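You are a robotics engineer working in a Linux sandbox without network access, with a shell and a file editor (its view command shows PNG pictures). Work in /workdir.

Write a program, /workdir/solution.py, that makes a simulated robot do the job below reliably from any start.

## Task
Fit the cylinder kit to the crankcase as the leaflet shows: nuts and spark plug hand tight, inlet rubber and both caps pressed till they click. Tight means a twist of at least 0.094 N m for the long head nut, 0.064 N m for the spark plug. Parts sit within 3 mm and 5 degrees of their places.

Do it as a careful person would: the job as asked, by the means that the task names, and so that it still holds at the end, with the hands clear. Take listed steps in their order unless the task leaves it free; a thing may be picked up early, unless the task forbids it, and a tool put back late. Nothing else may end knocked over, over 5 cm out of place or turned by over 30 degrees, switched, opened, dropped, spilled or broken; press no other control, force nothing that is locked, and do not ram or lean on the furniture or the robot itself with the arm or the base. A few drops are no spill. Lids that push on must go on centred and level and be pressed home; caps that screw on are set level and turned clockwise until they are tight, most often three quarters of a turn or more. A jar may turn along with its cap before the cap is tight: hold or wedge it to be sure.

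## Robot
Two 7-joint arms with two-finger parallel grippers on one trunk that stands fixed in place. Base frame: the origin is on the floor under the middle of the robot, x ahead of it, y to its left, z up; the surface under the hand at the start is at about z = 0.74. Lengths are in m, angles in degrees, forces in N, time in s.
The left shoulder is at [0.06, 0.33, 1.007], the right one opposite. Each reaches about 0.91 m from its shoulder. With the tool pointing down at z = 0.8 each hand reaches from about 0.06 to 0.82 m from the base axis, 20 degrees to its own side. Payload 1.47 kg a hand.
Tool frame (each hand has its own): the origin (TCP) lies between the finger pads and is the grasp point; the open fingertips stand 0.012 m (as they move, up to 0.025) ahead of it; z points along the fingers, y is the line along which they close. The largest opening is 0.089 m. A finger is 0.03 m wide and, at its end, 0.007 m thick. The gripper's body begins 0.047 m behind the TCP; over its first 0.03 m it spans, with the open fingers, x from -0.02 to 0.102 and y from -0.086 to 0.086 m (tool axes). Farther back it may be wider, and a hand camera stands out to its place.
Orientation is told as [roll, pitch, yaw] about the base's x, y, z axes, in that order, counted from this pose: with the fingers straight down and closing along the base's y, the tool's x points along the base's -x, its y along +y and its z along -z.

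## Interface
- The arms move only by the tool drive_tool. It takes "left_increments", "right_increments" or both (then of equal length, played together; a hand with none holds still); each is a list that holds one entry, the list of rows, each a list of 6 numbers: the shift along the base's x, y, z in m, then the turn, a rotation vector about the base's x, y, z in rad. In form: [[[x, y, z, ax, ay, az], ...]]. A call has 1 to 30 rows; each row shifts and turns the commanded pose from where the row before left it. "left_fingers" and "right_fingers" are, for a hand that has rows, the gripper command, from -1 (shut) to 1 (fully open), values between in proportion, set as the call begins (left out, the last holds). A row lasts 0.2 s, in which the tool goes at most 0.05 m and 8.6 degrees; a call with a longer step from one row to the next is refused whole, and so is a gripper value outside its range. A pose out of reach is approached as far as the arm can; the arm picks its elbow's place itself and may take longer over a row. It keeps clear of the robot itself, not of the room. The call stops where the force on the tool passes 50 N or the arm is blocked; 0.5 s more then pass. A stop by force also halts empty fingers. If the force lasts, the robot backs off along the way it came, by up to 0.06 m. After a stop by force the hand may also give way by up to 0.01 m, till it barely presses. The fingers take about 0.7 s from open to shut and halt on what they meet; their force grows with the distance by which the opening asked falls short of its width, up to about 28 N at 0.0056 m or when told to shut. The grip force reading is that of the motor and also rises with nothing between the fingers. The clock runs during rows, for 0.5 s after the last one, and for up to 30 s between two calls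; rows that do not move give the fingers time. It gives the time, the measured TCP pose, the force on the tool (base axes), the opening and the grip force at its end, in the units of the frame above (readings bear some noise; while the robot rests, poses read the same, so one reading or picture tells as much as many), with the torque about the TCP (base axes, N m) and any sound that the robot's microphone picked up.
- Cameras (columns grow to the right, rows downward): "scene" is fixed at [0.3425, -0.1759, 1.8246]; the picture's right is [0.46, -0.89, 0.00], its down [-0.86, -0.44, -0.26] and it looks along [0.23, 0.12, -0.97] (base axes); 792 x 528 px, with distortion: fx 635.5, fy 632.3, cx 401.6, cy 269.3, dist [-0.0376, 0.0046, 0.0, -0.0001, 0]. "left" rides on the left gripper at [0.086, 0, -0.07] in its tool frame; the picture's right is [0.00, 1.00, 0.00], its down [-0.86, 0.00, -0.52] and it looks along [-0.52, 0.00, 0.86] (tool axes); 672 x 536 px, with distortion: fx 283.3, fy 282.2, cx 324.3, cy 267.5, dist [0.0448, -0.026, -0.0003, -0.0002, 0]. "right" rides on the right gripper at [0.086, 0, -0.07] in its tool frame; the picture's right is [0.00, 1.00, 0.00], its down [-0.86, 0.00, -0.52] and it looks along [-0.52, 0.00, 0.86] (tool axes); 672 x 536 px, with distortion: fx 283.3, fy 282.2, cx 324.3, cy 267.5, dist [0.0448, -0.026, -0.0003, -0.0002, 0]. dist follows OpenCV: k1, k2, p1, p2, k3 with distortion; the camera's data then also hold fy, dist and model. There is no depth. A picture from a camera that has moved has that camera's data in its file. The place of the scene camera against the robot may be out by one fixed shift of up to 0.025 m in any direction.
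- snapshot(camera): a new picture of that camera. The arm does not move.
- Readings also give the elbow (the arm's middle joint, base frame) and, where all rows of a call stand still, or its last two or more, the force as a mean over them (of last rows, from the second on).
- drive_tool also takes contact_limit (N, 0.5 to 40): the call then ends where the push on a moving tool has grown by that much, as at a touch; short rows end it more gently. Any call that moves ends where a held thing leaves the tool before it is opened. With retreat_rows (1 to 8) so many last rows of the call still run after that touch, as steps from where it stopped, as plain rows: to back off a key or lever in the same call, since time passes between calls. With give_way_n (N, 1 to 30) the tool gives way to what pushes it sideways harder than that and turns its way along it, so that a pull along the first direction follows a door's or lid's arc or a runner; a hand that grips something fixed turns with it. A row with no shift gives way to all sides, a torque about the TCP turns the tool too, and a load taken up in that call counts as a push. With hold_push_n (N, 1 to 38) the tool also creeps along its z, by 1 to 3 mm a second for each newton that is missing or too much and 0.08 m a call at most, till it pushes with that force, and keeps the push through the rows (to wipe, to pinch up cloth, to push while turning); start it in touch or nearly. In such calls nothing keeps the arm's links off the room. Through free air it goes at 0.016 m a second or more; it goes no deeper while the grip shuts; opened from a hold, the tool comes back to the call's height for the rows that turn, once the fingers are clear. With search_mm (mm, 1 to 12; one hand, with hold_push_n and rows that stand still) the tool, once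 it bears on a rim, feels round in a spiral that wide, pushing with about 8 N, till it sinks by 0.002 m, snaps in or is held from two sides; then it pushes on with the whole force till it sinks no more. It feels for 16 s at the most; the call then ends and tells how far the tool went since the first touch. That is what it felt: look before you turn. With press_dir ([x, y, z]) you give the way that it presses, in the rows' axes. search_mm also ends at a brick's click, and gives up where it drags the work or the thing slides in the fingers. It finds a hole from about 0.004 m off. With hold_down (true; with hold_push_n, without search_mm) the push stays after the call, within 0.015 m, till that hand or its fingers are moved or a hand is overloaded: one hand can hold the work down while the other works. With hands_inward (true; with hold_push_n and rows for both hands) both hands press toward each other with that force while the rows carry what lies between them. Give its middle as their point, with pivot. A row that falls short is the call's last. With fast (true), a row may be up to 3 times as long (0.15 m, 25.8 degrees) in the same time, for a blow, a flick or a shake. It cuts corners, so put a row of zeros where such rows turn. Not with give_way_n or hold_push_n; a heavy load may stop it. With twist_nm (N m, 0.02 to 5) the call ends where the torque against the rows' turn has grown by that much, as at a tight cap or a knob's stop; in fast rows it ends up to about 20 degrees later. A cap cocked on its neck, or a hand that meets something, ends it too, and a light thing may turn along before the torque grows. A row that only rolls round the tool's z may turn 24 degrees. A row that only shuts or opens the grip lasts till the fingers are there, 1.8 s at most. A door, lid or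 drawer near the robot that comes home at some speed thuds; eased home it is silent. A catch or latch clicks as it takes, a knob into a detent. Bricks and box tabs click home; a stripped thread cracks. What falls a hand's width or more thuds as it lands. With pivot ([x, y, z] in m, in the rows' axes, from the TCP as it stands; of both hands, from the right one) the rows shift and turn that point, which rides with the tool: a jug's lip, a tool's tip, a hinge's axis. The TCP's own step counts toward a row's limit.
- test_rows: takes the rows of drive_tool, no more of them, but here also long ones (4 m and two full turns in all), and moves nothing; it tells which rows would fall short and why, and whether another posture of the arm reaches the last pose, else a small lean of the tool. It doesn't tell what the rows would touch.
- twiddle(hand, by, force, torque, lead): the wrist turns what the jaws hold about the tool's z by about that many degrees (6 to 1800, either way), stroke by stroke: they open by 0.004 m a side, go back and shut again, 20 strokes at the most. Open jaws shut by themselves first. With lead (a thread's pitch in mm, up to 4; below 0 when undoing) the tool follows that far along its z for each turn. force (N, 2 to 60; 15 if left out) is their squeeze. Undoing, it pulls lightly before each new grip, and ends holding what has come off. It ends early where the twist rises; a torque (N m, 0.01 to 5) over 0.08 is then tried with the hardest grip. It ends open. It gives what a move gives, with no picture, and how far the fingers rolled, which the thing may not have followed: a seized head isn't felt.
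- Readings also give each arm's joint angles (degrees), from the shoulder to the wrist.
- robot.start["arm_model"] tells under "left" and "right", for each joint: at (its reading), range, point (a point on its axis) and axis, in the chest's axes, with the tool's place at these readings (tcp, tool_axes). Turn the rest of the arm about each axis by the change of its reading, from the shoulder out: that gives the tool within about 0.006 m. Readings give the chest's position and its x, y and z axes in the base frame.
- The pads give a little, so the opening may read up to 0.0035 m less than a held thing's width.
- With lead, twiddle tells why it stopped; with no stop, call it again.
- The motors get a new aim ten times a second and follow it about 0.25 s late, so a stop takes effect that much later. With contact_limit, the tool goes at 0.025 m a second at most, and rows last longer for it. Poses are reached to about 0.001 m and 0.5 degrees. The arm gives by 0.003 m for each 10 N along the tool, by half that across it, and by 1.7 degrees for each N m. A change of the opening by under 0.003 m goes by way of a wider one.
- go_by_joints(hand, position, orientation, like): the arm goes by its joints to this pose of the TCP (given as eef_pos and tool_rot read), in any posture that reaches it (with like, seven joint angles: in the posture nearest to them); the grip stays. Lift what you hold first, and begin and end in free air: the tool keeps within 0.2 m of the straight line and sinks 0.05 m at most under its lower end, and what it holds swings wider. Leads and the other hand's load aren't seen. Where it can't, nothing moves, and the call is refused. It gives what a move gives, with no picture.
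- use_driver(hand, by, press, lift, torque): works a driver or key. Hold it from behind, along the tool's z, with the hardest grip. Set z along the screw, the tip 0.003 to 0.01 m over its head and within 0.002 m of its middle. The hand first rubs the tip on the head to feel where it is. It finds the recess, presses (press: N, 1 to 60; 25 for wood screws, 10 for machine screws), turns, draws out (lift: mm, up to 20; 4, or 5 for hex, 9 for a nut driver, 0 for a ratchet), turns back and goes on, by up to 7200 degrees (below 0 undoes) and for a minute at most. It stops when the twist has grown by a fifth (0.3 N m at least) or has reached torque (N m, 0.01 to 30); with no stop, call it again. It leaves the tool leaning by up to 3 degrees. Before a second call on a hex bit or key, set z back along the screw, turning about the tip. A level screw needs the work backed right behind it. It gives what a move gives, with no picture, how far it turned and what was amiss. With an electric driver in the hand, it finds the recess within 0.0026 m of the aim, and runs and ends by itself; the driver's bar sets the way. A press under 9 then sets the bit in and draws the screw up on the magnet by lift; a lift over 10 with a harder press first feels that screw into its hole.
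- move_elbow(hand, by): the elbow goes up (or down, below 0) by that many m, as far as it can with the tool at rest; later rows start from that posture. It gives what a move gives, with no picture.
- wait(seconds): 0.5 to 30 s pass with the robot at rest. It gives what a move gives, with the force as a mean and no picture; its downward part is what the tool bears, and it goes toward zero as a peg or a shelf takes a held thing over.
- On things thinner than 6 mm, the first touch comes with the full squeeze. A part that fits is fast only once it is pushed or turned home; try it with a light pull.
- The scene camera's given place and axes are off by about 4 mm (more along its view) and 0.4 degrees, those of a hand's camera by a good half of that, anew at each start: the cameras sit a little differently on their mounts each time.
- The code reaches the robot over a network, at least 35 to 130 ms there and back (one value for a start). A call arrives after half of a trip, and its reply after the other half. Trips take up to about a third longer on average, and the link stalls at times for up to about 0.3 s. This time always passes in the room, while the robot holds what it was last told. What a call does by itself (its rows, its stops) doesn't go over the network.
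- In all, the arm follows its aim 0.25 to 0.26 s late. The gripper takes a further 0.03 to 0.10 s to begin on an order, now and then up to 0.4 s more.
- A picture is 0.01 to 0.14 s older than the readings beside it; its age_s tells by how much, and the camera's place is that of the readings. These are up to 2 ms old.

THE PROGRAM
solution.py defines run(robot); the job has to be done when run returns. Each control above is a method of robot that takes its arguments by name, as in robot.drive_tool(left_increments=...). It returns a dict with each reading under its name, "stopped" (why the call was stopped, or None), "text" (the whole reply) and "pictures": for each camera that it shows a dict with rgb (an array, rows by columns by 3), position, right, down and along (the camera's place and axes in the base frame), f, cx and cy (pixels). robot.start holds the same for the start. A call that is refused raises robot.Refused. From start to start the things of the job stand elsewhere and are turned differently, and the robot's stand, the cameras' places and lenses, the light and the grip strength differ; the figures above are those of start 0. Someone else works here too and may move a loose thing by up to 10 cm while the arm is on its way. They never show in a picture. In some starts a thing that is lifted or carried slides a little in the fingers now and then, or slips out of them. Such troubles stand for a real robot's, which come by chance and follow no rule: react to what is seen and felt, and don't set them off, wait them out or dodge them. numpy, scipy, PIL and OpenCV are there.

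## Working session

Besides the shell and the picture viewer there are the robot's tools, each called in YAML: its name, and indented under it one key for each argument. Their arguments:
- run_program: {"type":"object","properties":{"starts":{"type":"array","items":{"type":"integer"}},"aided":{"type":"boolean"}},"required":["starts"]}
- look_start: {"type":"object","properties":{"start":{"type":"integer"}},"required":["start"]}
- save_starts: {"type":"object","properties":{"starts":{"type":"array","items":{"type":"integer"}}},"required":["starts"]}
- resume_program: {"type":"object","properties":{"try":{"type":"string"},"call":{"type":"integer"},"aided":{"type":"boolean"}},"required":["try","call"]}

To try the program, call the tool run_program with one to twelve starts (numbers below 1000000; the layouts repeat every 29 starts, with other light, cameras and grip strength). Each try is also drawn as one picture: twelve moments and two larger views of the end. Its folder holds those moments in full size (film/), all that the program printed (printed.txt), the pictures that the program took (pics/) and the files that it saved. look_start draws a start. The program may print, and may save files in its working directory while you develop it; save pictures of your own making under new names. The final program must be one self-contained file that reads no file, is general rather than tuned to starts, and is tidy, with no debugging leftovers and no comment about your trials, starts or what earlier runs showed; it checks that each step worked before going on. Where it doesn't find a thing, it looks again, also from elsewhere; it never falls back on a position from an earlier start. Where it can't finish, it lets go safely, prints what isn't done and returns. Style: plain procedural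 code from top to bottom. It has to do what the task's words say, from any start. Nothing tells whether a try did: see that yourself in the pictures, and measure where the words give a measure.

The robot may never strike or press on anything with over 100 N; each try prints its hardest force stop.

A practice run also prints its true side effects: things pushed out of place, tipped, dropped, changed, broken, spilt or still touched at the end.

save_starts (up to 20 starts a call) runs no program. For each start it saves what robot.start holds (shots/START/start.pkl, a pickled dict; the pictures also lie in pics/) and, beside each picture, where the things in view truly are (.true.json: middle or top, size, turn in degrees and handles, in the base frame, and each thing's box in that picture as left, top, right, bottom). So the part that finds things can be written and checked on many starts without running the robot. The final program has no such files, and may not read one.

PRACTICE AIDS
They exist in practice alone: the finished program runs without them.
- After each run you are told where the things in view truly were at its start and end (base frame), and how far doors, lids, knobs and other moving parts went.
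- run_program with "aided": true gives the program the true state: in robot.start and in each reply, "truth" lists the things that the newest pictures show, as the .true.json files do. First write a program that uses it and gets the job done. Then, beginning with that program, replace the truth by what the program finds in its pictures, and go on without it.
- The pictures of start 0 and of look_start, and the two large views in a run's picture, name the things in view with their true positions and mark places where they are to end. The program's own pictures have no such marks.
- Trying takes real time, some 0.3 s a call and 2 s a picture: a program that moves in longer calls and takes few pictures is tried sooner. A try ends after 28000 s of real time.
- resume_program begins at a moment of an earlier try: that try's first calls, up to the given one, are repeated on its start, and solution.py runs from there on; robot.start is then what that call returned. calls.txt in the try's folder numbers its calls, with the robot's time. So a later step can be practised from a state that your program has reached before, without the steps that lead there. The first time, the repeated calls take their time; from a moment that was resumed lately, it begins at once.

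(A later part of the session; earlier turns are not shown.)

View /workdir/v/a.png

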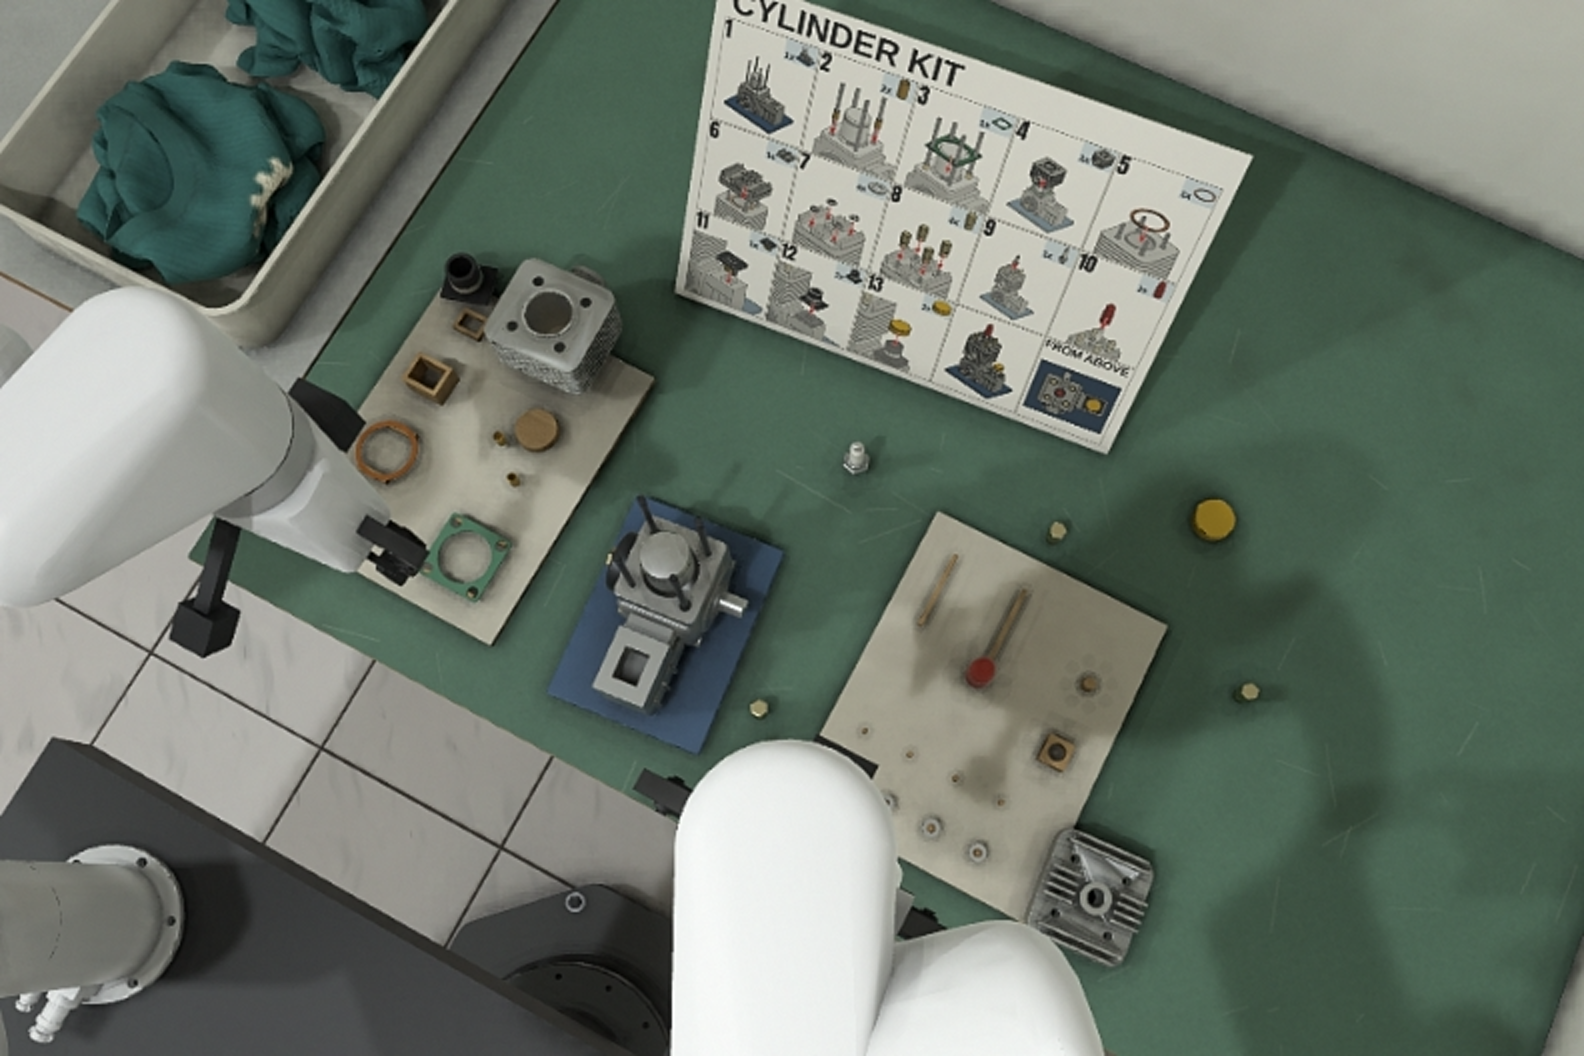

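View /workdir/v/b.png

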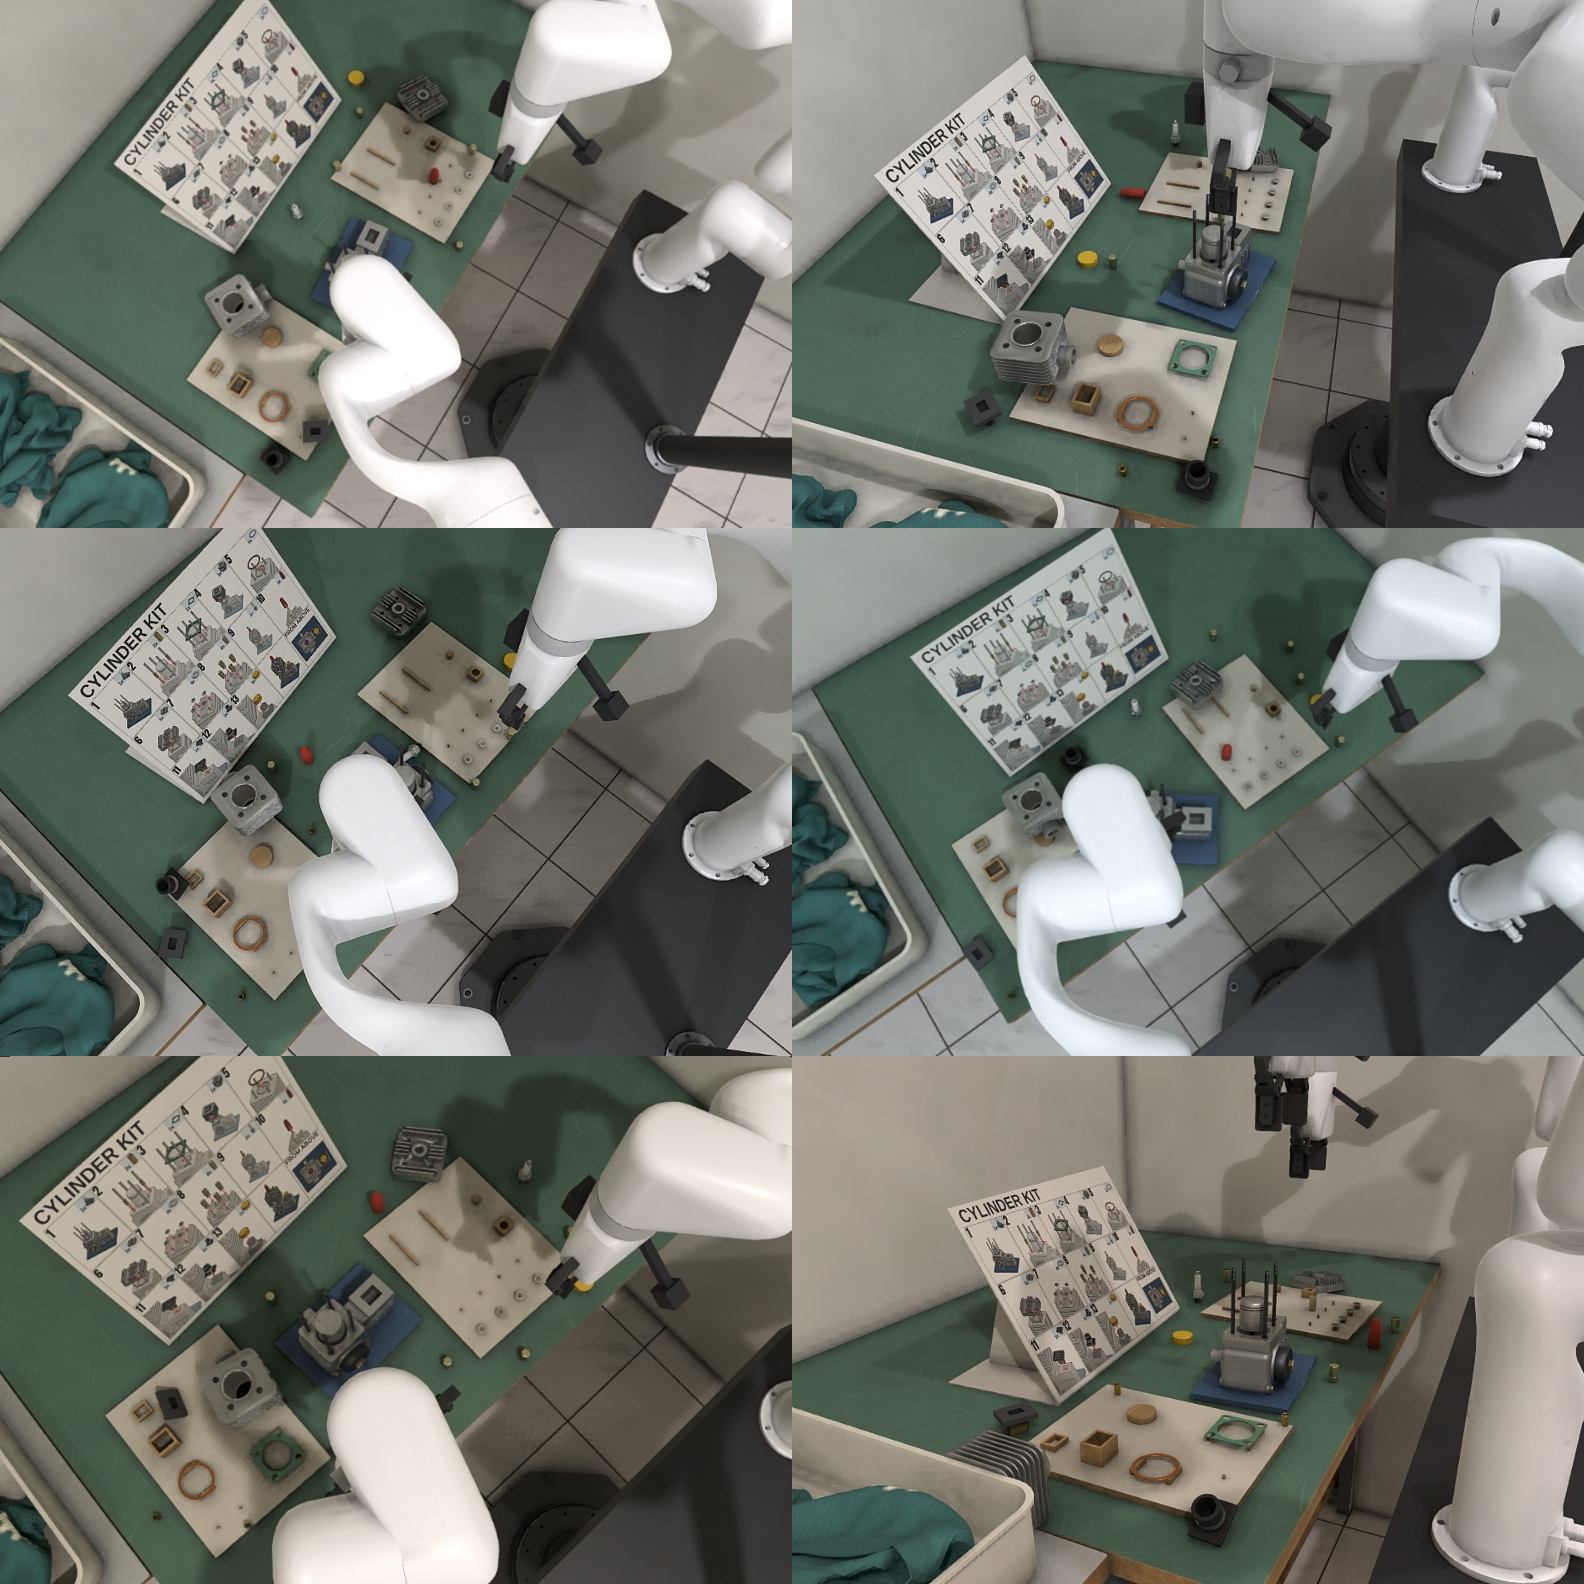

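```bash
cd /workdir; cat > tab.py <<'E'
import json,collections
T=collections.defaultdict(list)
for s in range(29):
    th=json.load(open(f'shots/{s}/pics/000_scene.true.json'))['things']
    for t in th: T[t['name']].append((s,t))
for n,l in T.items():
    print('==',n,len(l), l[0][1]['size'], set(k for s,t in l for k in t))
    if n in('head washer',):
        l=l[::4]
    print('; '.join(f"{s}:{t['centre'][0]:.3f},{t['centre'][1]:.3f},{t['centre'][2]:.3f} y{t['yaw']:.0f} t{t['tilt']}" for s,t in l))
E
python3 tab.py
```

```text
== crankcase stand 29 [0.19, 0.14, 0.186] {'foot_top_z', 'size', 'box', 'yaw', 'tilt', 'centre', 'name'}
0:0.493,0.044,0.833 y-175 t0; 1:0.574,0.007,0.833 y-83 t0; 2:0.471,0.125,0.833 y-102 t0; 3:0.560,-0.023,0.833 y-1 t0; 4:0.521,0.064,0.833 y-129 t0; 5:0.633,0.097,0.833 y-86 t0; 6:0.410,0.080,0.833 y-85 t0; 7:0.648,0.097,0.833 y-78 t0; 8:0.505,0.005,0.833 y174 t0; 9:0.508,0.149,0.833 y37 t0; 10:0.430,0.122,0.833 y2 t0; 11:0.563,0.012,0.833 y-90 t0; 12:0.532,0.004,0.833 y-167 t0; 13:0.566,0.051,0.833 y-87 t0; 14:0.515,-0.009,0.833 y-16 t0; 15:0.615,-0.034,0.833 y128 t0; 16:0.404,0.022,0.833 y-85 t0; 17:0.559,0.026,0.833 y-175 t0; 18:0.463,-0.044,0.833 y-86 t0; 19:0.658,0.012,0.833 y-67 t0; 20:0.498,-0.004,0.833 y-85 t0; 21:0.561,0.102,0.833 y39 t0; 22:0.489,0.121,0.833 y105 t0; 23:0.657,0.170,0.833 y-94 t0; 24:0.536,0.034,0.833 y-85 t0; 25:0.486,0.142,0.833 y-179 t0; 26:0.349,0.019,0.833 y74 t0; 27:0.583,0.098,0.833 y25 t0; 28:0.426,0.024,0.833 y180 t0
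== hollow dowel 58 [0.009, 0.009, 0.016] {'foot_top_z', 'size', 'box', 'yaw', 'tilt', 'centre', 'name'}
0:0.568,0.254,0.757 y-180 t0; 0:0.541,0.223,0.757 y34 t0; 1:0.458,0.085,0.748 y-94 t0; 1:0.413,0.239,0.748 y167 t0; 2:0.404,0.436,0.748 y95 t0; 2:0.510,0.508,0.748 y-61 t0; 3:0.507,0.403,0.748 y-143 t0; 3:0.617,0.125,0.748 y124 t0; 4:0.455,0.304,0.748 y18 t0; 4:0.434,0.469,0.748 y153 t0; 5:0.506,0.399,0.757 y-36 t0; 5:0.607,0.495,0.748 y-100 t0; 6:0.562,0.224,0.757 y-48 t0; 6:0.323,0.207,0.757 y-121 t0; 7:0.643,0.524,0.748 y84 t0; 7:0.796,0.434,0.748 y109 t0; 8:0.629,0.336,0.748 y179 t0; 8:0.535,0.399,0.748 y24 t0; 9:0.751,0.479,0.748 y46 t0; 9:0.364,0.215,0.748 y-142 t0; 10:0.358,0.246,0.748 y-128 t0; 10:0.614,0.464,0.757 y166 t0; 11:0.442,0.040,0.748 y-51 t0; 11:0.799,0.317,0.748 y-79 t0; 12:0.491,0.292,0.757 y-57 t0; 12:0.437,0.407,0.748 y31 t0; 13:0.385,0.087,0.748 y145 t0; 13:0.438,0.125,0.748 y-161 t0; 14:0.709,0.405,0.748 y45 t0; 14:0.369,-0.035,0.748 y159 t0; 15:0.410,0.344,0.748 y-57 t0; 15:0.681,0.351,0.748 y-178 t0; 16:0.652,0.148,0.744 y62 t90; 16:0.330,0.340,0.748 y-127 t0; 17:0.739,0.436,0.748 y-97 t0; 17:0.630,0.433,0.748 y-132 t0; 18:0.329,0.305,0.748 y-12 t0; 18:0.339,0.254,0.748 y40 t0; 19:0.662,0.417,0.748 y-56 t0; 19:0.698,0.163,0.744 y6 t90; 20:0.355,0.275,0.757 y18 t0; 20:0.432,0.399,0.748 y-173 t0; 21:0.511,0.477,0.748 y8 t0; 21:0.435,0.315,0.748 y40 t0; 22:0.319,0.265,0.757 y-172 t0; 22:0.571,0.259,0.757 y122 t0; 23:0.413,0.428,0.748 y-15 t0; 23:0.711,0.384,0.757 y-89 t0; 24:0.329,0.348,0.748 y-80 t0; 24:0.364,0.031,0.748 y-149 t0; 25:0.682,0.278,0.757 y-60 t0; 25:0.359,0.415,0.748 y89 t0; 26:0.286,0.164,0.748 y125 t0; 26:0.525,0.143,0.748 y29 t0; 27:0.429,0.191,0.748 y-37 t0; 27:0.567,0.504,0.748 y130 t0; 28:0.622,0.256,0.757 y107 t0; 28:0.355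,0.387,0.744 y-96 t90
== green base gasket 29 [0.061, 0.061, 0.002] {'foot_top_z', 'size', 'box', 'yaw', 'tilt', 'centre', 'name'}
0:0.461,0.225,0.758 y-91 t0; 1:0.518,0.210,0.758 y-90 t0; 2:0.468,0.310,0.758 y-90 t0; 3:0.518,0.210,0.758 y-90 t0; 4:0.518,0.260,0.758 y-90 t0; 5:0.557,0.303,0.758 y-90 t0; 6:0.368,0.260,0.758 y-90 t0; 7:0.468,0.310,0.758 y-90 t0; 8:0.359,0.208,0.758 y-93 t0; 9:0.368,0.360,0.758 y-90 t0; 10:0.418,0.310,0.758 y-90 t0; 11:0.460,0.207,0.758 y-89 t0; 12:0.534,0.242,0.758 y-91 t0; 13:0.457,0.232,0.758 y-88 t0; 14:0.453,0.165,0.758 y-84 t0; 15:0.468,0.160,0.758 y-90 t0; 16:0.418,0.210,0.758 y-90 t0; 17:0.378,0.267,0.758 y-90 t0; 18:0.418,0.160,0.758 y-90 t0; 19:0.507,0.231,0.758 y-90 t0; 20:0.408,0.207,0.758 y-89 t0; 21:0.521,0.297,0.758 y-90 t0; 22:0.358,0.315,0.758 y-92 t0; 23:0.499,0.357,0.758 y-92 t0; 24:0.418,0.265,0.758 y-97 t0; 25:0.476,0.330,0.758 y-97 t0; 26:0.368,0.210,0.758 y-90 t0; 27:0.518,0.310,0.758 y-90 t0; 28:0.418,0.260,0.758 y-90 t0
== cylinder barrel 29 [0.09, 0.103, 0.084] {'foot_top_z', 'size', 'box', 'yaw', 'tilt', 'centre', 'name'}
0:0.679,0.247,0.791 y92 t0; 1:0.720,0.194,0.791 y-24 t0; 2:0.680,0.386,0.791 y-83 t0; 3:0.729,0.164,0.791 y82 t0; 4:0.682,0.245,0.791 y-93 t0; 5:0.668,0.275,0.791 y80 t0; 6:0.531,0.500,0.785 y-20 t90; 7:0.462,0.173,0.782 y-63 t0; 8:0.480,0.209,0.791 y-93 t0; 9:0.535,0.357,0.791 y-175 t0; 10:0.616,0.278,0.791 y-169 t0; 11:0.656,0.194,0.791 y-124 t0; 12:0.655,0.247,0.791 y-91 t0; 13:0.577,0.244,0.791 y-88 t0; 14:0.612,0.249,0.791 y-11 t0; 15:0.664,0.160,0.791 y98 t0; 16:0.603,0.057,0.782 y41 t0; 17:0.498,0.273,0.791 y-90 t0; 18:0.601,0.128,0.791 y96 t0; 19:0.627,0.237,0.791 y-90 t0; 20:0.598,0.257,0.791 y-32 t0; 21:0.680,0.332,0.791 y-84 t0; 22:0.325,0.064,0.782 y177 t0; 23:0.620,0.360,0.791 y-92 t0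; 24:0.538,0.257,0.791 y-97 t0; 25:0.675,0.357,0.791 y-2 t0; 26:0.627,0.311,0.784 y121 t13; 27:0.717,0.300,0.791 y159 t0; 28:0.697,0.413,0.782 y-17 t0
== copper head gasket 29 [0.055, 0.055, 0.002] {'foot_top_z', 'size', 'box', 'yaw', 'tilt', 'centre', 'name'}
0:0.513,0.338,0.758 y-91 t0; 1:0.568,0.324,0.758 y-90 t0; 2:0.518,0.424,0.758 y-90 t0; 3:0.568,0.324,0.758 y-90 t0; 4:0.568,0.374,0.758 y-90 t0; 5:0.607,0.417,0.758 y-90 t0; 6:0.418,0.374,0.758 y-90 t0; 7:0.518,0.424,0.758 y-90 t0; 8:0.414,0.319,0.758 y-93 t0; 9:0.418,0.474,0.758 y-90 t0; 10:0.468,0.424,0.758 y-90 t0; 11:0.507,0.322,0.758 y-89 t0; 12:0.587,0.355,0.758 y-91 t0; 13:0.503,0.348,0.758 y-88 t0; 14:0.491,0.283,0.758 y-84 t0; 15:0.518,0.274,0.758 y-90 t0; 16:0.468,0.324,0.758 y-90 t0; 17:0.428,0.381,0.758 y-90 t0; 18:0.468,0.274,0.758 y-90 t0; 19:0.557,0.345,0.758 y-90 t0; 20:0.456,0.322,0.758 y-89 t0; 21:0.571,0.411,0.758 y-90 t0; 22:0.412,0.427,0.758 y-92 t0; 23:0.552,0.469,0.758 y-92 t0; 24:0.481,0.372,0.758 y-97 t0; 25:0.540,0.437,0.758 y-97 t0; 26:0.418,0.324,0.758 y-90 t0; 27:0.568,0.424,0.758 y-90 t0; 28:0.468,0.374,0.758 y-90 t0
== cylinder head 29 [0.088, 0.082, 0.026] {'foot_top_z', 'size', 'box', 'yaw', 'tilt', 'centre', 'name'}
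0:0.449,-0.370,0.758 y-176 t7; 1:0.676,-0.394,0.758 y-23 t5; 2:0.478,-0.258,0.761 y-164 t9; 3:0.806,-0.319,0.753 y-88 t0; 4:0.738,-0.164,0.763 y-81 t11; 5:0.789,-0.195,0.758 y-52 t5; 6:0.453,-0.382,0.758 y-117 t5; 7:0.588,-0.091,0.768 y179 t7; 8:0.465,-0.187,0.766 y-72 t4; 9:0.470,-0.063,0.766 y-113 t5; 10:0.700,-0.229,0.753 y-114 t0; 11:0.568,-0.157,0.766 y-105 t5; 12:0.762,-0.353,0.759 y114 t6; 13:0.678,-0.150,0.765 y169 t11; 14:0.714,-0.291,0.760 y160 t7; 15:0.524,-0.434,0.759 y58 t6; 16:0.459,-0.227,0.768 y111 t6; 17:0.699,-0.288,0.753 y-88 t0; 18:0.615,-0.244,0.767 y40 t10; 19:0.737,-0.163,0.763 y-176 t11; 20:0.543,-0.179,0.767 y-24 t6; 21:0.678,-0.093,0.768 y-90 t0; 22:0.464,-0.060,0.766 y9 t5; 23:0.635,-0.076,0.768 y-67 t6; 24:0.704,-0.350,0.753 y-27 t0; 25:0.673,-0.072,0.766 y73 t5; 26:0.538,-0.151,0.767 y-90 t11; 27:0.810,-0.161,0.753 y-10 t0; 28:0.701,-0.298,0.753 y-98 t0
== head washer 116 [0.015, 0.015, 0.002] {'foot_top_z', 'size', 'box', 'yaw', 'tilt', 'centre', 'name'}
0:0.440,-0.148,0.758 y-91 t0; 1:0.495,-0.160,0.758 y-90 t0; 2:0.423,-0.064,0.758 y-90 t0; 3:0.495,-0.160,0.758 y-90 t0; 4:0.495,-0.110,0.758 y-90 t0; 5:0.495,-0.060,0.758 y-90 t0; 6:0.353,-0.148,0.758 y-93 t0; 7:0.445,-0.060,0.758 y-90 t0; 8:0.345,-0.160,0.758 y-90 t0; 9:0.345,-0.010,0.758 y-90 t0; 10:0.395,-0.060,0.758 y-90 t0; 11:0.445,-0.160,0.758 y-90 t0; 12:0.495,-0.160,0.758 y-90 t0; 13:0.445,-0.110,0.758 y-90 t0; 14:0.445,-0.160,0.758 y-90 t0; 15:0.445,-0.210,0.758 y-90 t0; 16:0.407,-0.146,0.758 y-94 t0; 17:0.395,-0.110,0.758 y-90 t0; 18:0.395,-0.210,0.758 y-90 t0; 19:0.495,-0.169,0.758 y-88 t0; 20:0.395,-0.160,0.758 y-90 t0; 21:0.495,-0.060,0.758 y-90 t0; 22:0.345,-0.060,0.758 y-90 t0; 23:0.460,-0.023,0.758 y-88 t0; 24:0.395,-0.160,0.758 y-90 t0; 25:0.468,-0.051,0.758 y-94 t0; 26:0.345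,-0.160,0.758 y-90 t0; 27:0.495,-0.060,0.758 y-90 t0; 28:0.395,-0.110,0.758 y-90 t0
== reed valve block 29 [0.046, 0.038, 0.032] {'foot_top_z', 'size', 'box', 'yaw', 'tilt', 'centre', 'name'}
0:0.444,0.432,0.756 y179 t0; 1:0.474,0.316,0.765 y-144 t0; 2:0.724,0.479,0.756 y140 t0; 3:0.648,0.418,0.756 y126 t0; 4:0.527,0.476,0.756 y5 t0; 5:0.724,0.383,0.760 y-16 t55; 6:0.628,0.359,0.756 y-120 t0; 7:0.433,0.435,0.765 y-121 t0; 8:0.293,0.271,0.756 y-70 t0; 9:0.403,0.567,0.756 y-102 t0; 10:0.556,0.503,0.758 y45 t67; 11:0.532,0.194,0.765 y-98 t0; 12:0.430,0.336,0.756 y-180 t0; 13:0.623,0.378,0.765 y-44 t0; 14:0.418,0.403,0.756 y72 t0; 15:0.388,0.290,0.756 y127 t0; 16:0.330,0.228,0.756 y138 t0; 17:0.316,0.443,0.756 y-135 t0; 18:0.345,0.133,0.756 y-61 t0; 19:0.767,0.210,0.758 y144 t67; 20:0.560,0.369,0.765 y-89 t0; 21:0.610,0.522,0.756 y154 t0; 22:0.607,0.468,0.756 y-109 t0; 23:0.488,0.282,0.756 y117 t0; 24:0.585,0.362,0.760 y82 t55; 25:0.682,0.115,0.756 y175 t0; 26:0.340,0.413,0.758 y-122 t67; 27:0.744,0.160,0.756 y13 t0; 28:0.324,0.176,0.756 y106 t0
== long head nut 116 [0.013, 0.015, 0.027] {'foot_top_z', 'size', 'box', 'yaw', 'tilt', 'centre', 'name'}
0:0.714,-0.219,0.753 y-165 t0; 0:0.461,-0.063,0.753 y179 t0; 0:0.660,-0.418,0.753 y37 t0; 0:0.430,-0.081,0.753 y-15 t0; 1:0.434,-0.137,0.753 y-23 t0; 1:0.775,-0.291,0.753 y146 t0; 1:0.742,-0.154,0.762 y135 t0; 1:0.518,-0.339,0.762 y-5 t0; 2:0.462,-0.007,0.753 y-90 t0; 2:0.523,-0.173,0.762 y-18 t0; 2:0.505,-0.034,0.762 y138 t0; 2:0.663,0.135,0.753 y-13 t0; 3:0.755,0.086,0.753 y-161 t0; 3:0.467,-0.249,0.762 y164 t0; 3:0.455,-0.133,0.753 y-57 t0; 3:0.465,-0.286,0.762 y33 t0; 4:0.622,-0.352,0.753 y35 t0; 4:0.461,-0.322,0.753 y-161 t0; 4:0.818,-0.270,0.753 y75 t0; 4:0.697,-0.386,0.753 y45 t0; 5:0.757,0.154,0.753 y-1 t0; 5:0.492,0.017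,0.753 y170 t0; 5:0.517,-0.283,0.753 y-106 t0; 5:0.421,-0.082,0.753 y0 t0; 6:0.645,-0.350,0.753 y-85 t0; 6:0.306,0.037,0.753 y129 t0; 6:0.262,-0.204,0.753 y82 t0; 6:0.418,-0.227,0.762 y12 t0; 7:0.612,-0.284,0.753 y-133 t0; 7:0.380,-0.033,0.753 y-61 t0; 7:0.524,0.057,0.753 y176 t0; 7:0.470,0.030,0.753 y-134 t0; 8:0.287,-0.293,0.753 y-175 t0; 8:0.298,0.095,0.753 y-81 t0; 8:0.590,-0.101,0.753 y74 t0; 8:0.354,0.101,0.753 y-110 t0; 9:0.628,0.007,0.753 y36 t0; 9:0.377,-0.249,0.753 y137 t0; 9:0.361,0.172,0.753 y80 t0; 9:0.657,-0.147,0.753 y96 t0; 10:0.331,-0.121,0.753 y-150 t0; 10:0.489,-0.033,0.762 y101 t0; 10:0.563,0.109,0.753 y-171 t0; 10:0.364,-0.018,0.753 y-127 t0; 11:0.378,-0.310,0.753 y-51 t0; 11:0.456,-0.428,0.753 y83 t0; 11:0.404,0.000,0.753 y-62 t0; 11:0.378,-0.276,0.753 y-66 t0; 12:0.498,-0.370,0.746 y180 t90; 12:0.717,-0.188,0.762 y108 t0; 12:0.423,-0.249,0.753 y167 t0; 12:0.441,-0.336,0.746 y-142 t90; 13:0.688,0.012,0.753 y-162 t0; 13:0.408,0.046,0.753 y-110 t0; 13:0.379,-0.065,0.753 y-155 t0; 13:0.422,-0.009,0.753 y56 t0; 14:0.382,-0.138,0.753 y-23 t0; 14:0.676,-0.094,0.753 y-80 t0; 14:0.680,-0.385,0.753 y-21 t0; 14:0.443,-0.392,0.753 y57 t0; 15:0.545,-0.235,0.762 y-73 t0; 15:0.395,-0.109,0.753 y-69 t0; 15:0.784,-0.259,0.753 y-86 t0; 15:0.827,-0.333,0.753 y13 t0; 16:0.355,-0.210,0.746 y-93 t90; 16:0.512,0.037,0.753 y-117 t0; 16:0.600,-0.331,0.762 y65 t0; 16:0.522,-0.136,0.762 y41 t0; 17:0.411,0.083,0.753 y73 t0; 17:0.617,-0.145,0.762 y125 t0; 17:0.514,-0.346,0.753 y-106 t0; 17:0.577,-0.235,0.762 y110 t0; 18:0.347,-0.351,0.746 y-85 t90; 18:0.643,-0.039,0.753 y-69 t0; 18:0.461,-0.252,0.762 y-13 t0; 18:0.520,-0.325,0.762 y119 t0; 19:0.470,-0.043,0.753 y114 t0; 19:0.472,0.076,0.753 y21 t0; 19:0.602,-0.442,0.753 y94 t0; 19:0.496,-0.354,0.762 y-171 t0; 20:0.325,-0.214,0.753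 y-136 t0; 20:0.324,-0.047,0.753 y165 t0; 20:0.675,-0.133,0.753 y23 t0; 20:0.337,0.038,0.753 y-88 t0; 21:0.743,-0.327,0.753 y-177 t0; 21:0.650,-0.239,0.762 y127 t0; 21:0.572,-0.180,0.762 y162 t0; 21:0.751,0.095,0.753 y-118 t0; 22:0.358,-0.220,0.762 y-151 t0; 22:0.424,-0.269,0.753 y-123 t0; 22:0.468,-0.240,0.762 y-68 t0; 22:0.428,-0.338,0.753 y-58 t0; 23:0.530,0.189,0.753 y-28 t0; 23:0.760,-0.134,0.753 y-153 t0; 23:0.501,-0.071,0.762 y62 t0; 23:0.778,0.065,0.753 y11 t0; 24:0.738,-0.226,0.753 y110 t0; 24:0.425,0.035,0.753 y-132 t0; 24:0.333,-0.176,0.753 y-34 t0; 24:0.355,-0.346,0.753 y85 t0; 25:0.429,0.030,0.753 y90 t0; 25:0.488,-0.219,0.762 y59 t0; 25:0.589,-0.068,0.762 y-99 t0; 25:0.510,-0.327,0.753 y-129 t0; 26:0.586,-0.083,0.753 y-103 t0; 26:0.558,-0.012,0.753 y59 t0; 26:0.617,-0.004,0.753 y81 t0; 26:0.603,-0.315,0.753 y82 t0; 27:0.563,-0.218,0.762 y-94 t0; 27:0.673,-0.094,0.762 y-166 t0; 27:0.456,-0.135,0.753 y98 t0; 27:0.716,-0.101,0.762 y-2 t0; 28:0.628,-0.207,0.762 y56 t0; 28:0.490,-0.327,0.753 y170 t0; 28:0.531,0.146,0.753 y111 t0; 28:0.565,-0.060,0.746 y-45 t90
```

```bash
cd /workdir; cat > lib0.py <<'E'
import numpy as np, cv2, time, pickle
from scipy.spatial.transform import Rotation as Rot
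R0 = np.diag([-1.0, 1.0, -1.0])
def rot_of(rpy): return Rot.from_euler('xyz', rpy, degrees=True).as_matrix() @ R0
def rpy_of(R): return Rot.from_matrix(R @ R0.T).as_euler('xyz', degrees=True)
class S: pass
def init(robot):
    S.robot = robot; S.r = robot.start
def pose(h): return np.array(S.r[h + '_eef_pos']), rot_of(S.r[h + '_tool_rot'])
def move(h, p, R=None, fingers=None, step=0.04, astep=7.5, **kw):
    p0, Ra = pose(h)
    if R is None: R = Ra
    d = np.array(p) - p0; w = Rot.from_matrix(R @ Ra.T).as_rotvec()
    n = int(max(1, np.ceil(np.linalg.norm(d) / step), np.ceil(np.degrees(np.linalg.norm(w)) / astep)))
    rows = [list(map(float, np.r_[d, w] / n))] * n
    while rows:
        a = {h + '_increments': [rows[:30]]}; rows = rows[30:]
        if fingers is not None: a[h + '_fingers'] = fingers
        t = time.time()
        S.r = S.robot.drive_tool(**a, **kw)
        if S.r['stopped']: print('STOP', S.r['stopped']); break
    return S.r
def look_pose(target, dist, elev, az):
    """tool pose whose camera looks at target from that distance"""
    e, a = np.radians(elev), np.radians(az)
    R = rot_of([0, -(90 - elev - 31.16), az])
    al = R @ np.array([-0.5175, 0, 0.8557])
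    c = np.array(target) - al * dist
    return c - R @ np.array([0.086, 0, -0.07]), R
def snap(h, name):
    r = S.robot.snapshot(camera=h)
    pic = r['pictures'][h]
    pickle.dump((pic, {k: v for k, v in S.r.items() if k != 'pictures'}), open(name + '.pkl', 'wb'))
    return pic
E
cat lib0.py > solution.py; cat >> solution.py <<'E'
def run(robot):
    init(robot)
    print(robot.start.keys())
    print(robot.start.get('truth'))
    t=time.time()
    r=move('left',[0.35,0.4,1.1]); print(time.time()-t, r['text'], r.keys(), list(r.get('pictures',{}).keys()))
    r=move('right',[0.45,-0.05,1.1]); print(r['text'])
    r=robot.snapshot(camera='right'); print(r['text'], r.keys())
    i=0
    for tgt,d in (([0.82,0.0,0.84],0.28),([0.84,0.10,0.87],0.19),([0.84,0.0,0.87],0.19),([0.84,-0.10,0.87],0.19),([0.80,0.08,0.81],0.19),([0.80,-0.08,0.81],0.19)):
        p,R=look_pose(tgt,d,45,0)
        r=move('right',p,R); print(p, r['right_eef_pos'], r['right_tool_rot'], r['clock'])
        snap('right',f'l{i}'); i+=1
E
```

```text
(no output)
```

run_program:
  starts: [0]
  aided: true

```text
start 0: the program ran to its end; ended at 13 s after 15 calls; force stops 0; side effects: none; picture: runs/003_start0/film.png
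truly, at the start (base frame, m): crankcase stand middle [0.493, 0.044, 0.833], turned -175.0 degrees; hollow dowel middle [0.568, 0.254, 0.757], turned -180.0 degrees; hollow dowel middle [0.541, 0.223, 0.757], turned 34.0 degrees; green base gasket middle [0.461, 0.225, 0.758], turned -91.0 degrees; cylinder barrel middle [0.679, 0.247, 0.791], turned 92.0 degrees; copper head gasket middle [0.513, 0.338, 0.758], turned -91.0 degrees; cylinder head middle [0.449, -0.37, 0.758], turned -176.0 degrees; head washer middle [0.44, -0.148, 0.758], turned -91.0 degrees; head washer middle [0.44, -0.19, 0.758], turned -91.0 degrees; head washer middle [0.439, -0.232, 0.758], turned -91.0 degrees; head washer middle [0.439, -0.274, 0.758], turned -91.0 degrees; reed valve block middle [0.444, 0.432, 0.756], turned 179.0 degrees; long head nut middle [0.714, -0.219, 0.753], turned -165.0 degrees; long head nut middle [0.461, -0.063, 0.753], turned 179.0 degrees; long head nut middle [0.66, -0.418, 0.753], turned 37.0 degrees; long head nut middle [0.43, -0.081, 0.753], turned -15.0 degrees
truly, at the end (base frame, m): crankcase stand middle [0.493, 0.044, 0.833], turned -175.0 degrees; hollow dowel middle [0.568, 0.254, 0.757], turned -180.0 degrees; hollow dowel middle [0.541, 0.223, 0.757], turned 34.0 degrees; green base gasket middle [0.461, 0.225, 0.758], turned -91.0 degrees; cylinder barrel middle [0.679, 0.247, 0.791], turned 92.0 degrees; copper head gasket middle [0.513, 0.338, 0.758], turned -91.0 degrees; cylinder head middle [0.449, -0.37, 0.758], turned -176.0 degrees; head washer middle [0.44, -0.148, 0.758], turned -91.0 degrees; head washer middle [0.44, -0.19, 0.758], turned -91.0 degrees; head washer middle [0.439, -0.232, 0.758], turned -91.0 degrees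; head washer middle [0.439, -0.274, 0.758], turned -91.0 degrees; reed valve block middle [0.444, 0.432, 0.756], turned 179.0 degrees; long head nut middle [0.714, -0.219, 0.753], turned -165.0 degrees; long head nut middle [0.461, -0.063, 0.753], turned 179.0 degrees; long head nut middle [0.66, -0.418, 0.753], turned 37.0 degrees; long head nut middle [0.43, -0.081, 0.753], turned -15.0 degrees
.0991]
left_tool_rot: [0.0, 0.0, 0.0]
left_wrist_force: [0.1, -0.5, 0.3]
left_ft_torque: [-0.02, 0.03, -0.03]
left_width: 0.0889
left_grasp_force: 0.1
left_joint angles: [36.2, -43.6, -31.1, 125.0, -20.9, 93.9, -168.9]
left_elbow: [-0.0606, 0.4516, 1.2505]
right_eef_pos: [0.3607, -0.1524, 1.1134]
right_tool_rot: [0.0, 0.0, 0.0]
right_wrist_force: [-0.1, -0.5, -0.4]
right_ft_torque: [-0.03, 0.02, 0.01]
right_width: 0.0887
right_grasp_force: 0.0
right_joint angles: [61.6, -26.9, -22.9, 116.1, -10.2, 88.9, -138.8]
right_elbow: [0.0357, -0.4184, 1.2901]
left joints allow a turn about the tool's z of: [70.0, -360.0]
chest position: [0.0001, -0.0003, 1.0071]
chest axes: [[1.0, 0.0, 0.0001], [0.0, 1.0, 0.0], [-0.0001, 0.0, 1.0]] dict_keys(['stopped', 'text', 'clock', 'left_eef_pos', 'left_tool_rot', 'left_wrist_force', 'left_ft_torque', 'left_width', 'left_grasp_force', 'left_joint angles', 'left_elbow', 'right_eef_pos', 'right_tool_rot', 'right_wrist_force', 'right_ft_torque', 'right_width', 'right_grasp_force', 'right_joint angles', 'right_elbow', "left joints allow a turn about the tool's z of", 'chest position', 'chest axes', 'truth', 'pictures']) []
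clock: 4.6
left_eef_pos: [0.3499, 0.3996, 1.099]
left_tool_rot: [0.0, 0.0, 0.0]
left_wrist_force: [0.2, 0.5, 1.4]
left_ft_torque: [-0.02, 0.01, -0.02]
left_width: 0.0889
left_grasp_force: 0.0
left_joint angles: [36.2, -43.6, -31.1, 125.0, -20.9, 93.9, -168.9]
left_elbow: [-0.0606, 0.4516, 1.2505]
right_eef_pos: [0.4492, -0.0491, 1.1008]
right_tool_rot: [0.0, 0.0, 0.0]
right_wrist_force: [0.0, 0.3, 0.0]
right_ft_torque: [-0.02, 0.0, 0.01]
right_width: 0.0887
right_grasp_force: 0.1
right_joint angles: [62.7, 0.8, -27.2, 94.2, 0.3, 85.1, -144.4]
right_elbow: [0.1017, -0.2963, 1.2991]
right joints allow a turn about the tool's z of: [320.0, -30.0]
chest position: [0.0001, -0.0003, 1.0071]
chest axes: [[1.0, 0.0, 0.0], [0.0, 1.0, 0.0], [0.0, 0.0, 1.0]]
taken dict_keys(['stopped', 'text', 'taken', 'truth', 'pictures'])
[0.72224072 0.         0.99058266] [0.722, -0.0019, 0.9936] [0.2, -13.9, -0.1] 6.9
[0.80588592 0.1        0.95694681] [0.7244, 0.0003, 0.9894] [0.1, -13.9, -0.1] 7.8
[0.80588592 0.         0.95694681] [0.725, -0.0009, 0.9886] [0.1, -13.8, -0.1] 8.7
[ 0.80588592 -0.1         0.95694681] [0.7312, -0.0083, 0.9862] [0.2, -14.0, -0.1] 9.7
[0.76588592 0.08       0.89694681] [0.7312, -0.0069, 0.9843] [0.2, -14.0, -0.1] 10.7
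[ 0.76588592 -0.08        0.89694681] [0.7649, -0.0796, 0.8956] [0.1, -13.8, -0.1] 12.7
```

```bash
cd /workdir; ls -R runs/003_start0; cat runs/003_start0/calls.txt; head -c 1500 runs/003_start0/printed.txt
```

```text
runs/003_start0:
calls.txt
film
film.png
l0.pkl
l1.pkl
l2.pkl
l3.pkl
l4.pkl
l5.pkl
pics
printed.txt
solution.py

runs/003_start0/film:
00_0s.png
01_0s.png
02_7s.png
03_7s.png
04_7s.png
05_7s.png
06_13s.png
07_13s.png
08_13s.png
09_13s.png
10_13s.png
11_13s.png

runs/003_start0/pics:
000_left.json
000_left.png
000_right.json
000_right.png
000_scene.json
000_scene.png
003_right.json
003_right.png
006_right.json
006_right.png
008_right.json
008_right.png
010_right.json
010_right.png
012_right.json
012_right.png
014_right.json
014_right.png
017_right.json
017_right.png
1 2.5 s drive_tool
2 4.6 s drive_tool
3 4.7 s snapshot
4 6.9 s drive_tool
5 7.0 s snapshot
6 7.8 s drive_tool
7 7.9 s snapshot
8 8.7 s drive_tool
9 8.7 s snapshot
10 9.7 s drive_tool
11 9.8 s snapshot
12 10.7 s drive_tool
13 10.8 s snapshot
14 12.7 s drive_tool
15 12.8 s snapshot
dict_keys(['stopped', 'text', 'clock', 'left_eef_pos', 'left_tool_rot', 'left_wrist_force', 'left_ft_torque', 'left_width', 'left_grasp_force', 'left_joint angles', 'left_elbow', 'right_eef_pos', 'right_tool_rot', 'right_wrist_force', 'right_ft_torque', 'right_width', 'right_grasp_force', 'right_joint angles', 'right_elbow', 'chest position', 'chest axes', 'truth', 'pictures', 'arm_model'])
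[{'name': 'crankcase stand', 'centre': [0.493, 0.044, 0.833], 'size': [0.19, 0.14, 0.186], 'yaw': -175.0, 'tilt': 0, 'foot_top_z': [0.74, 0.926]}, {'name': 'hollow dowel', 'centre': [0.568, 0.254, 0.757], 'size': [0.009, 0.009, 0.016], 'yaw': -180.0, 'tilt': 0, 'foot_top_z': [0.749, 0.765]}, {'name': 'hollow dowel', 'centre': [0.541, 0.223, 0.757], 'size': [0.009, 0.009, 0.016], 'yaw': 34.0, 'tilt': 0, 'foot_top_z': [0.749, 0.765]}, {'name': 'green base gasket', 'centre': [0.461, 0.225, 0.758], 'size': [0.061, 0.061, 0.002], 'yaw': -91.0, 'tilt': 0, 'foot_top_z': [0.757, 0.759]}, {'name': 'cylinder barrel', 'centre': [0.679, 0.247, 0.791], 'size': [0.09, 0.103, 0.084], 'yaw': 92.0, 'tilt': 0, 'foot_top_z': [0.749, 0.833]}, {'name': 'copper head gasket', 'centre': [0.513, 0.338, 0.758], 'size': [0.055, 0.055, 0.002], 'yaw': -91.0, 'tilt': 0, 'foot_top_z': [0.757, 0.759]}, {'name': 'cylinder head', 'centre': [0.449, -0.37, 0.758], 'size': [0.088, 0.082, 0.026], 'yaw': -176.0, 'tilt': 7, 'foot_top_z': [0.74, 0.776]}, {'name': 'head washer', 'centre': [0.44, -0.148, 0.758], 'size': [0.015, 0.0
```

View /workdir/runs/003_start0/film.png

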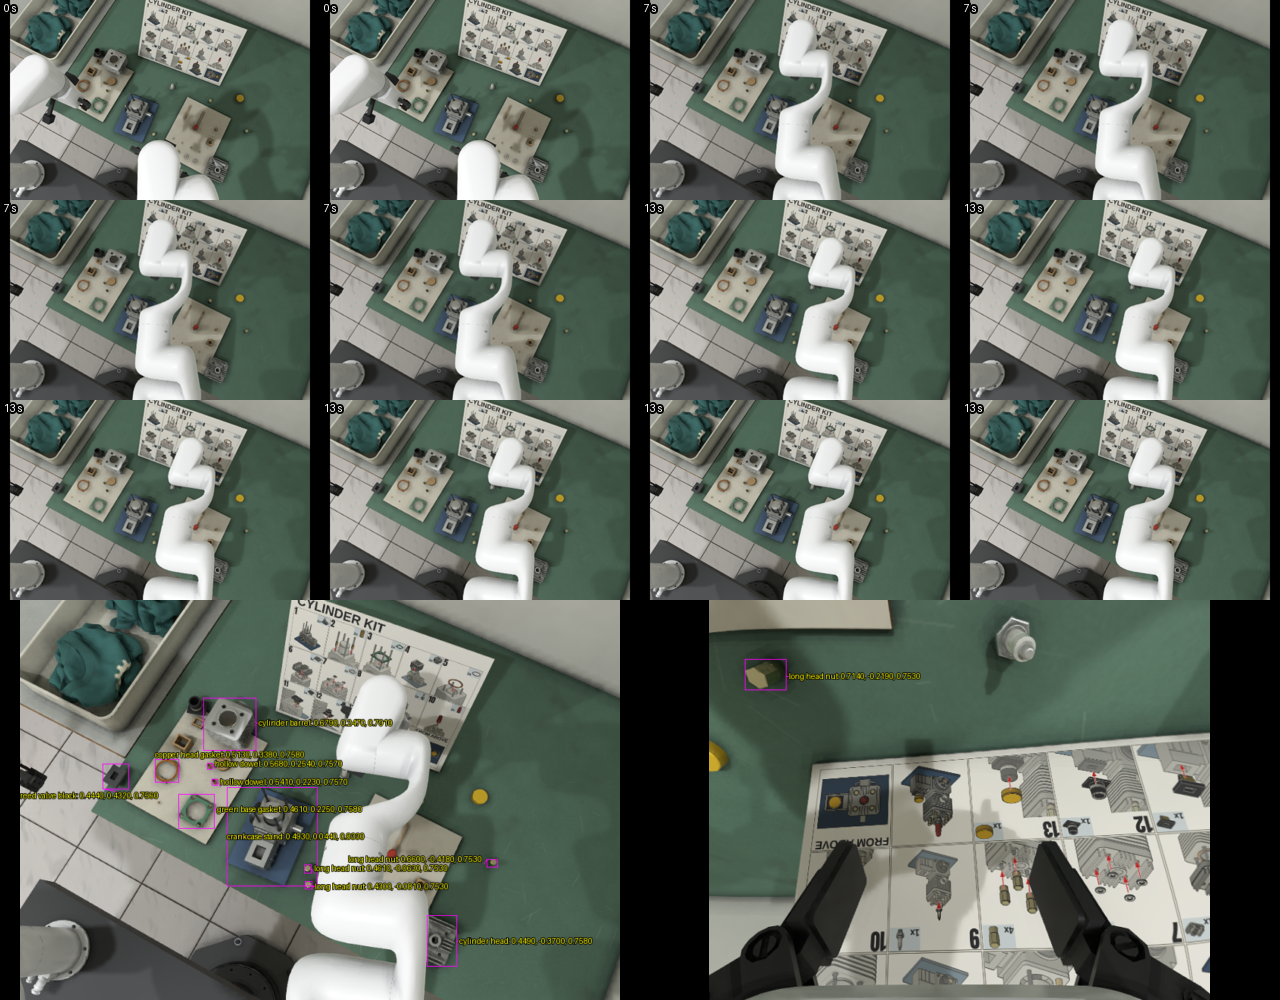

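```bash
cd /workdir; python3 -c "
import cv2, numpy as np
a=cv2.imread('runs/003_start0/pics/014_right.png')[::-1,::-1]
b=cv2.imread('runs/003_start0/pics/017_right.png')[::-1,::-1]
cv2.imwrite('v/a.png', cv2.resize(b[:400],None,fx=2.3,fy=2.3,interpolation=cv2.INTER_CUBIC))
cv2.imwrite('v/b.png', cv2.resize(a[:400],None,fx=2.3,fy=2.3,interpolation=cv2.INTER_CUBIC))
"
```

```text
(no output)
```

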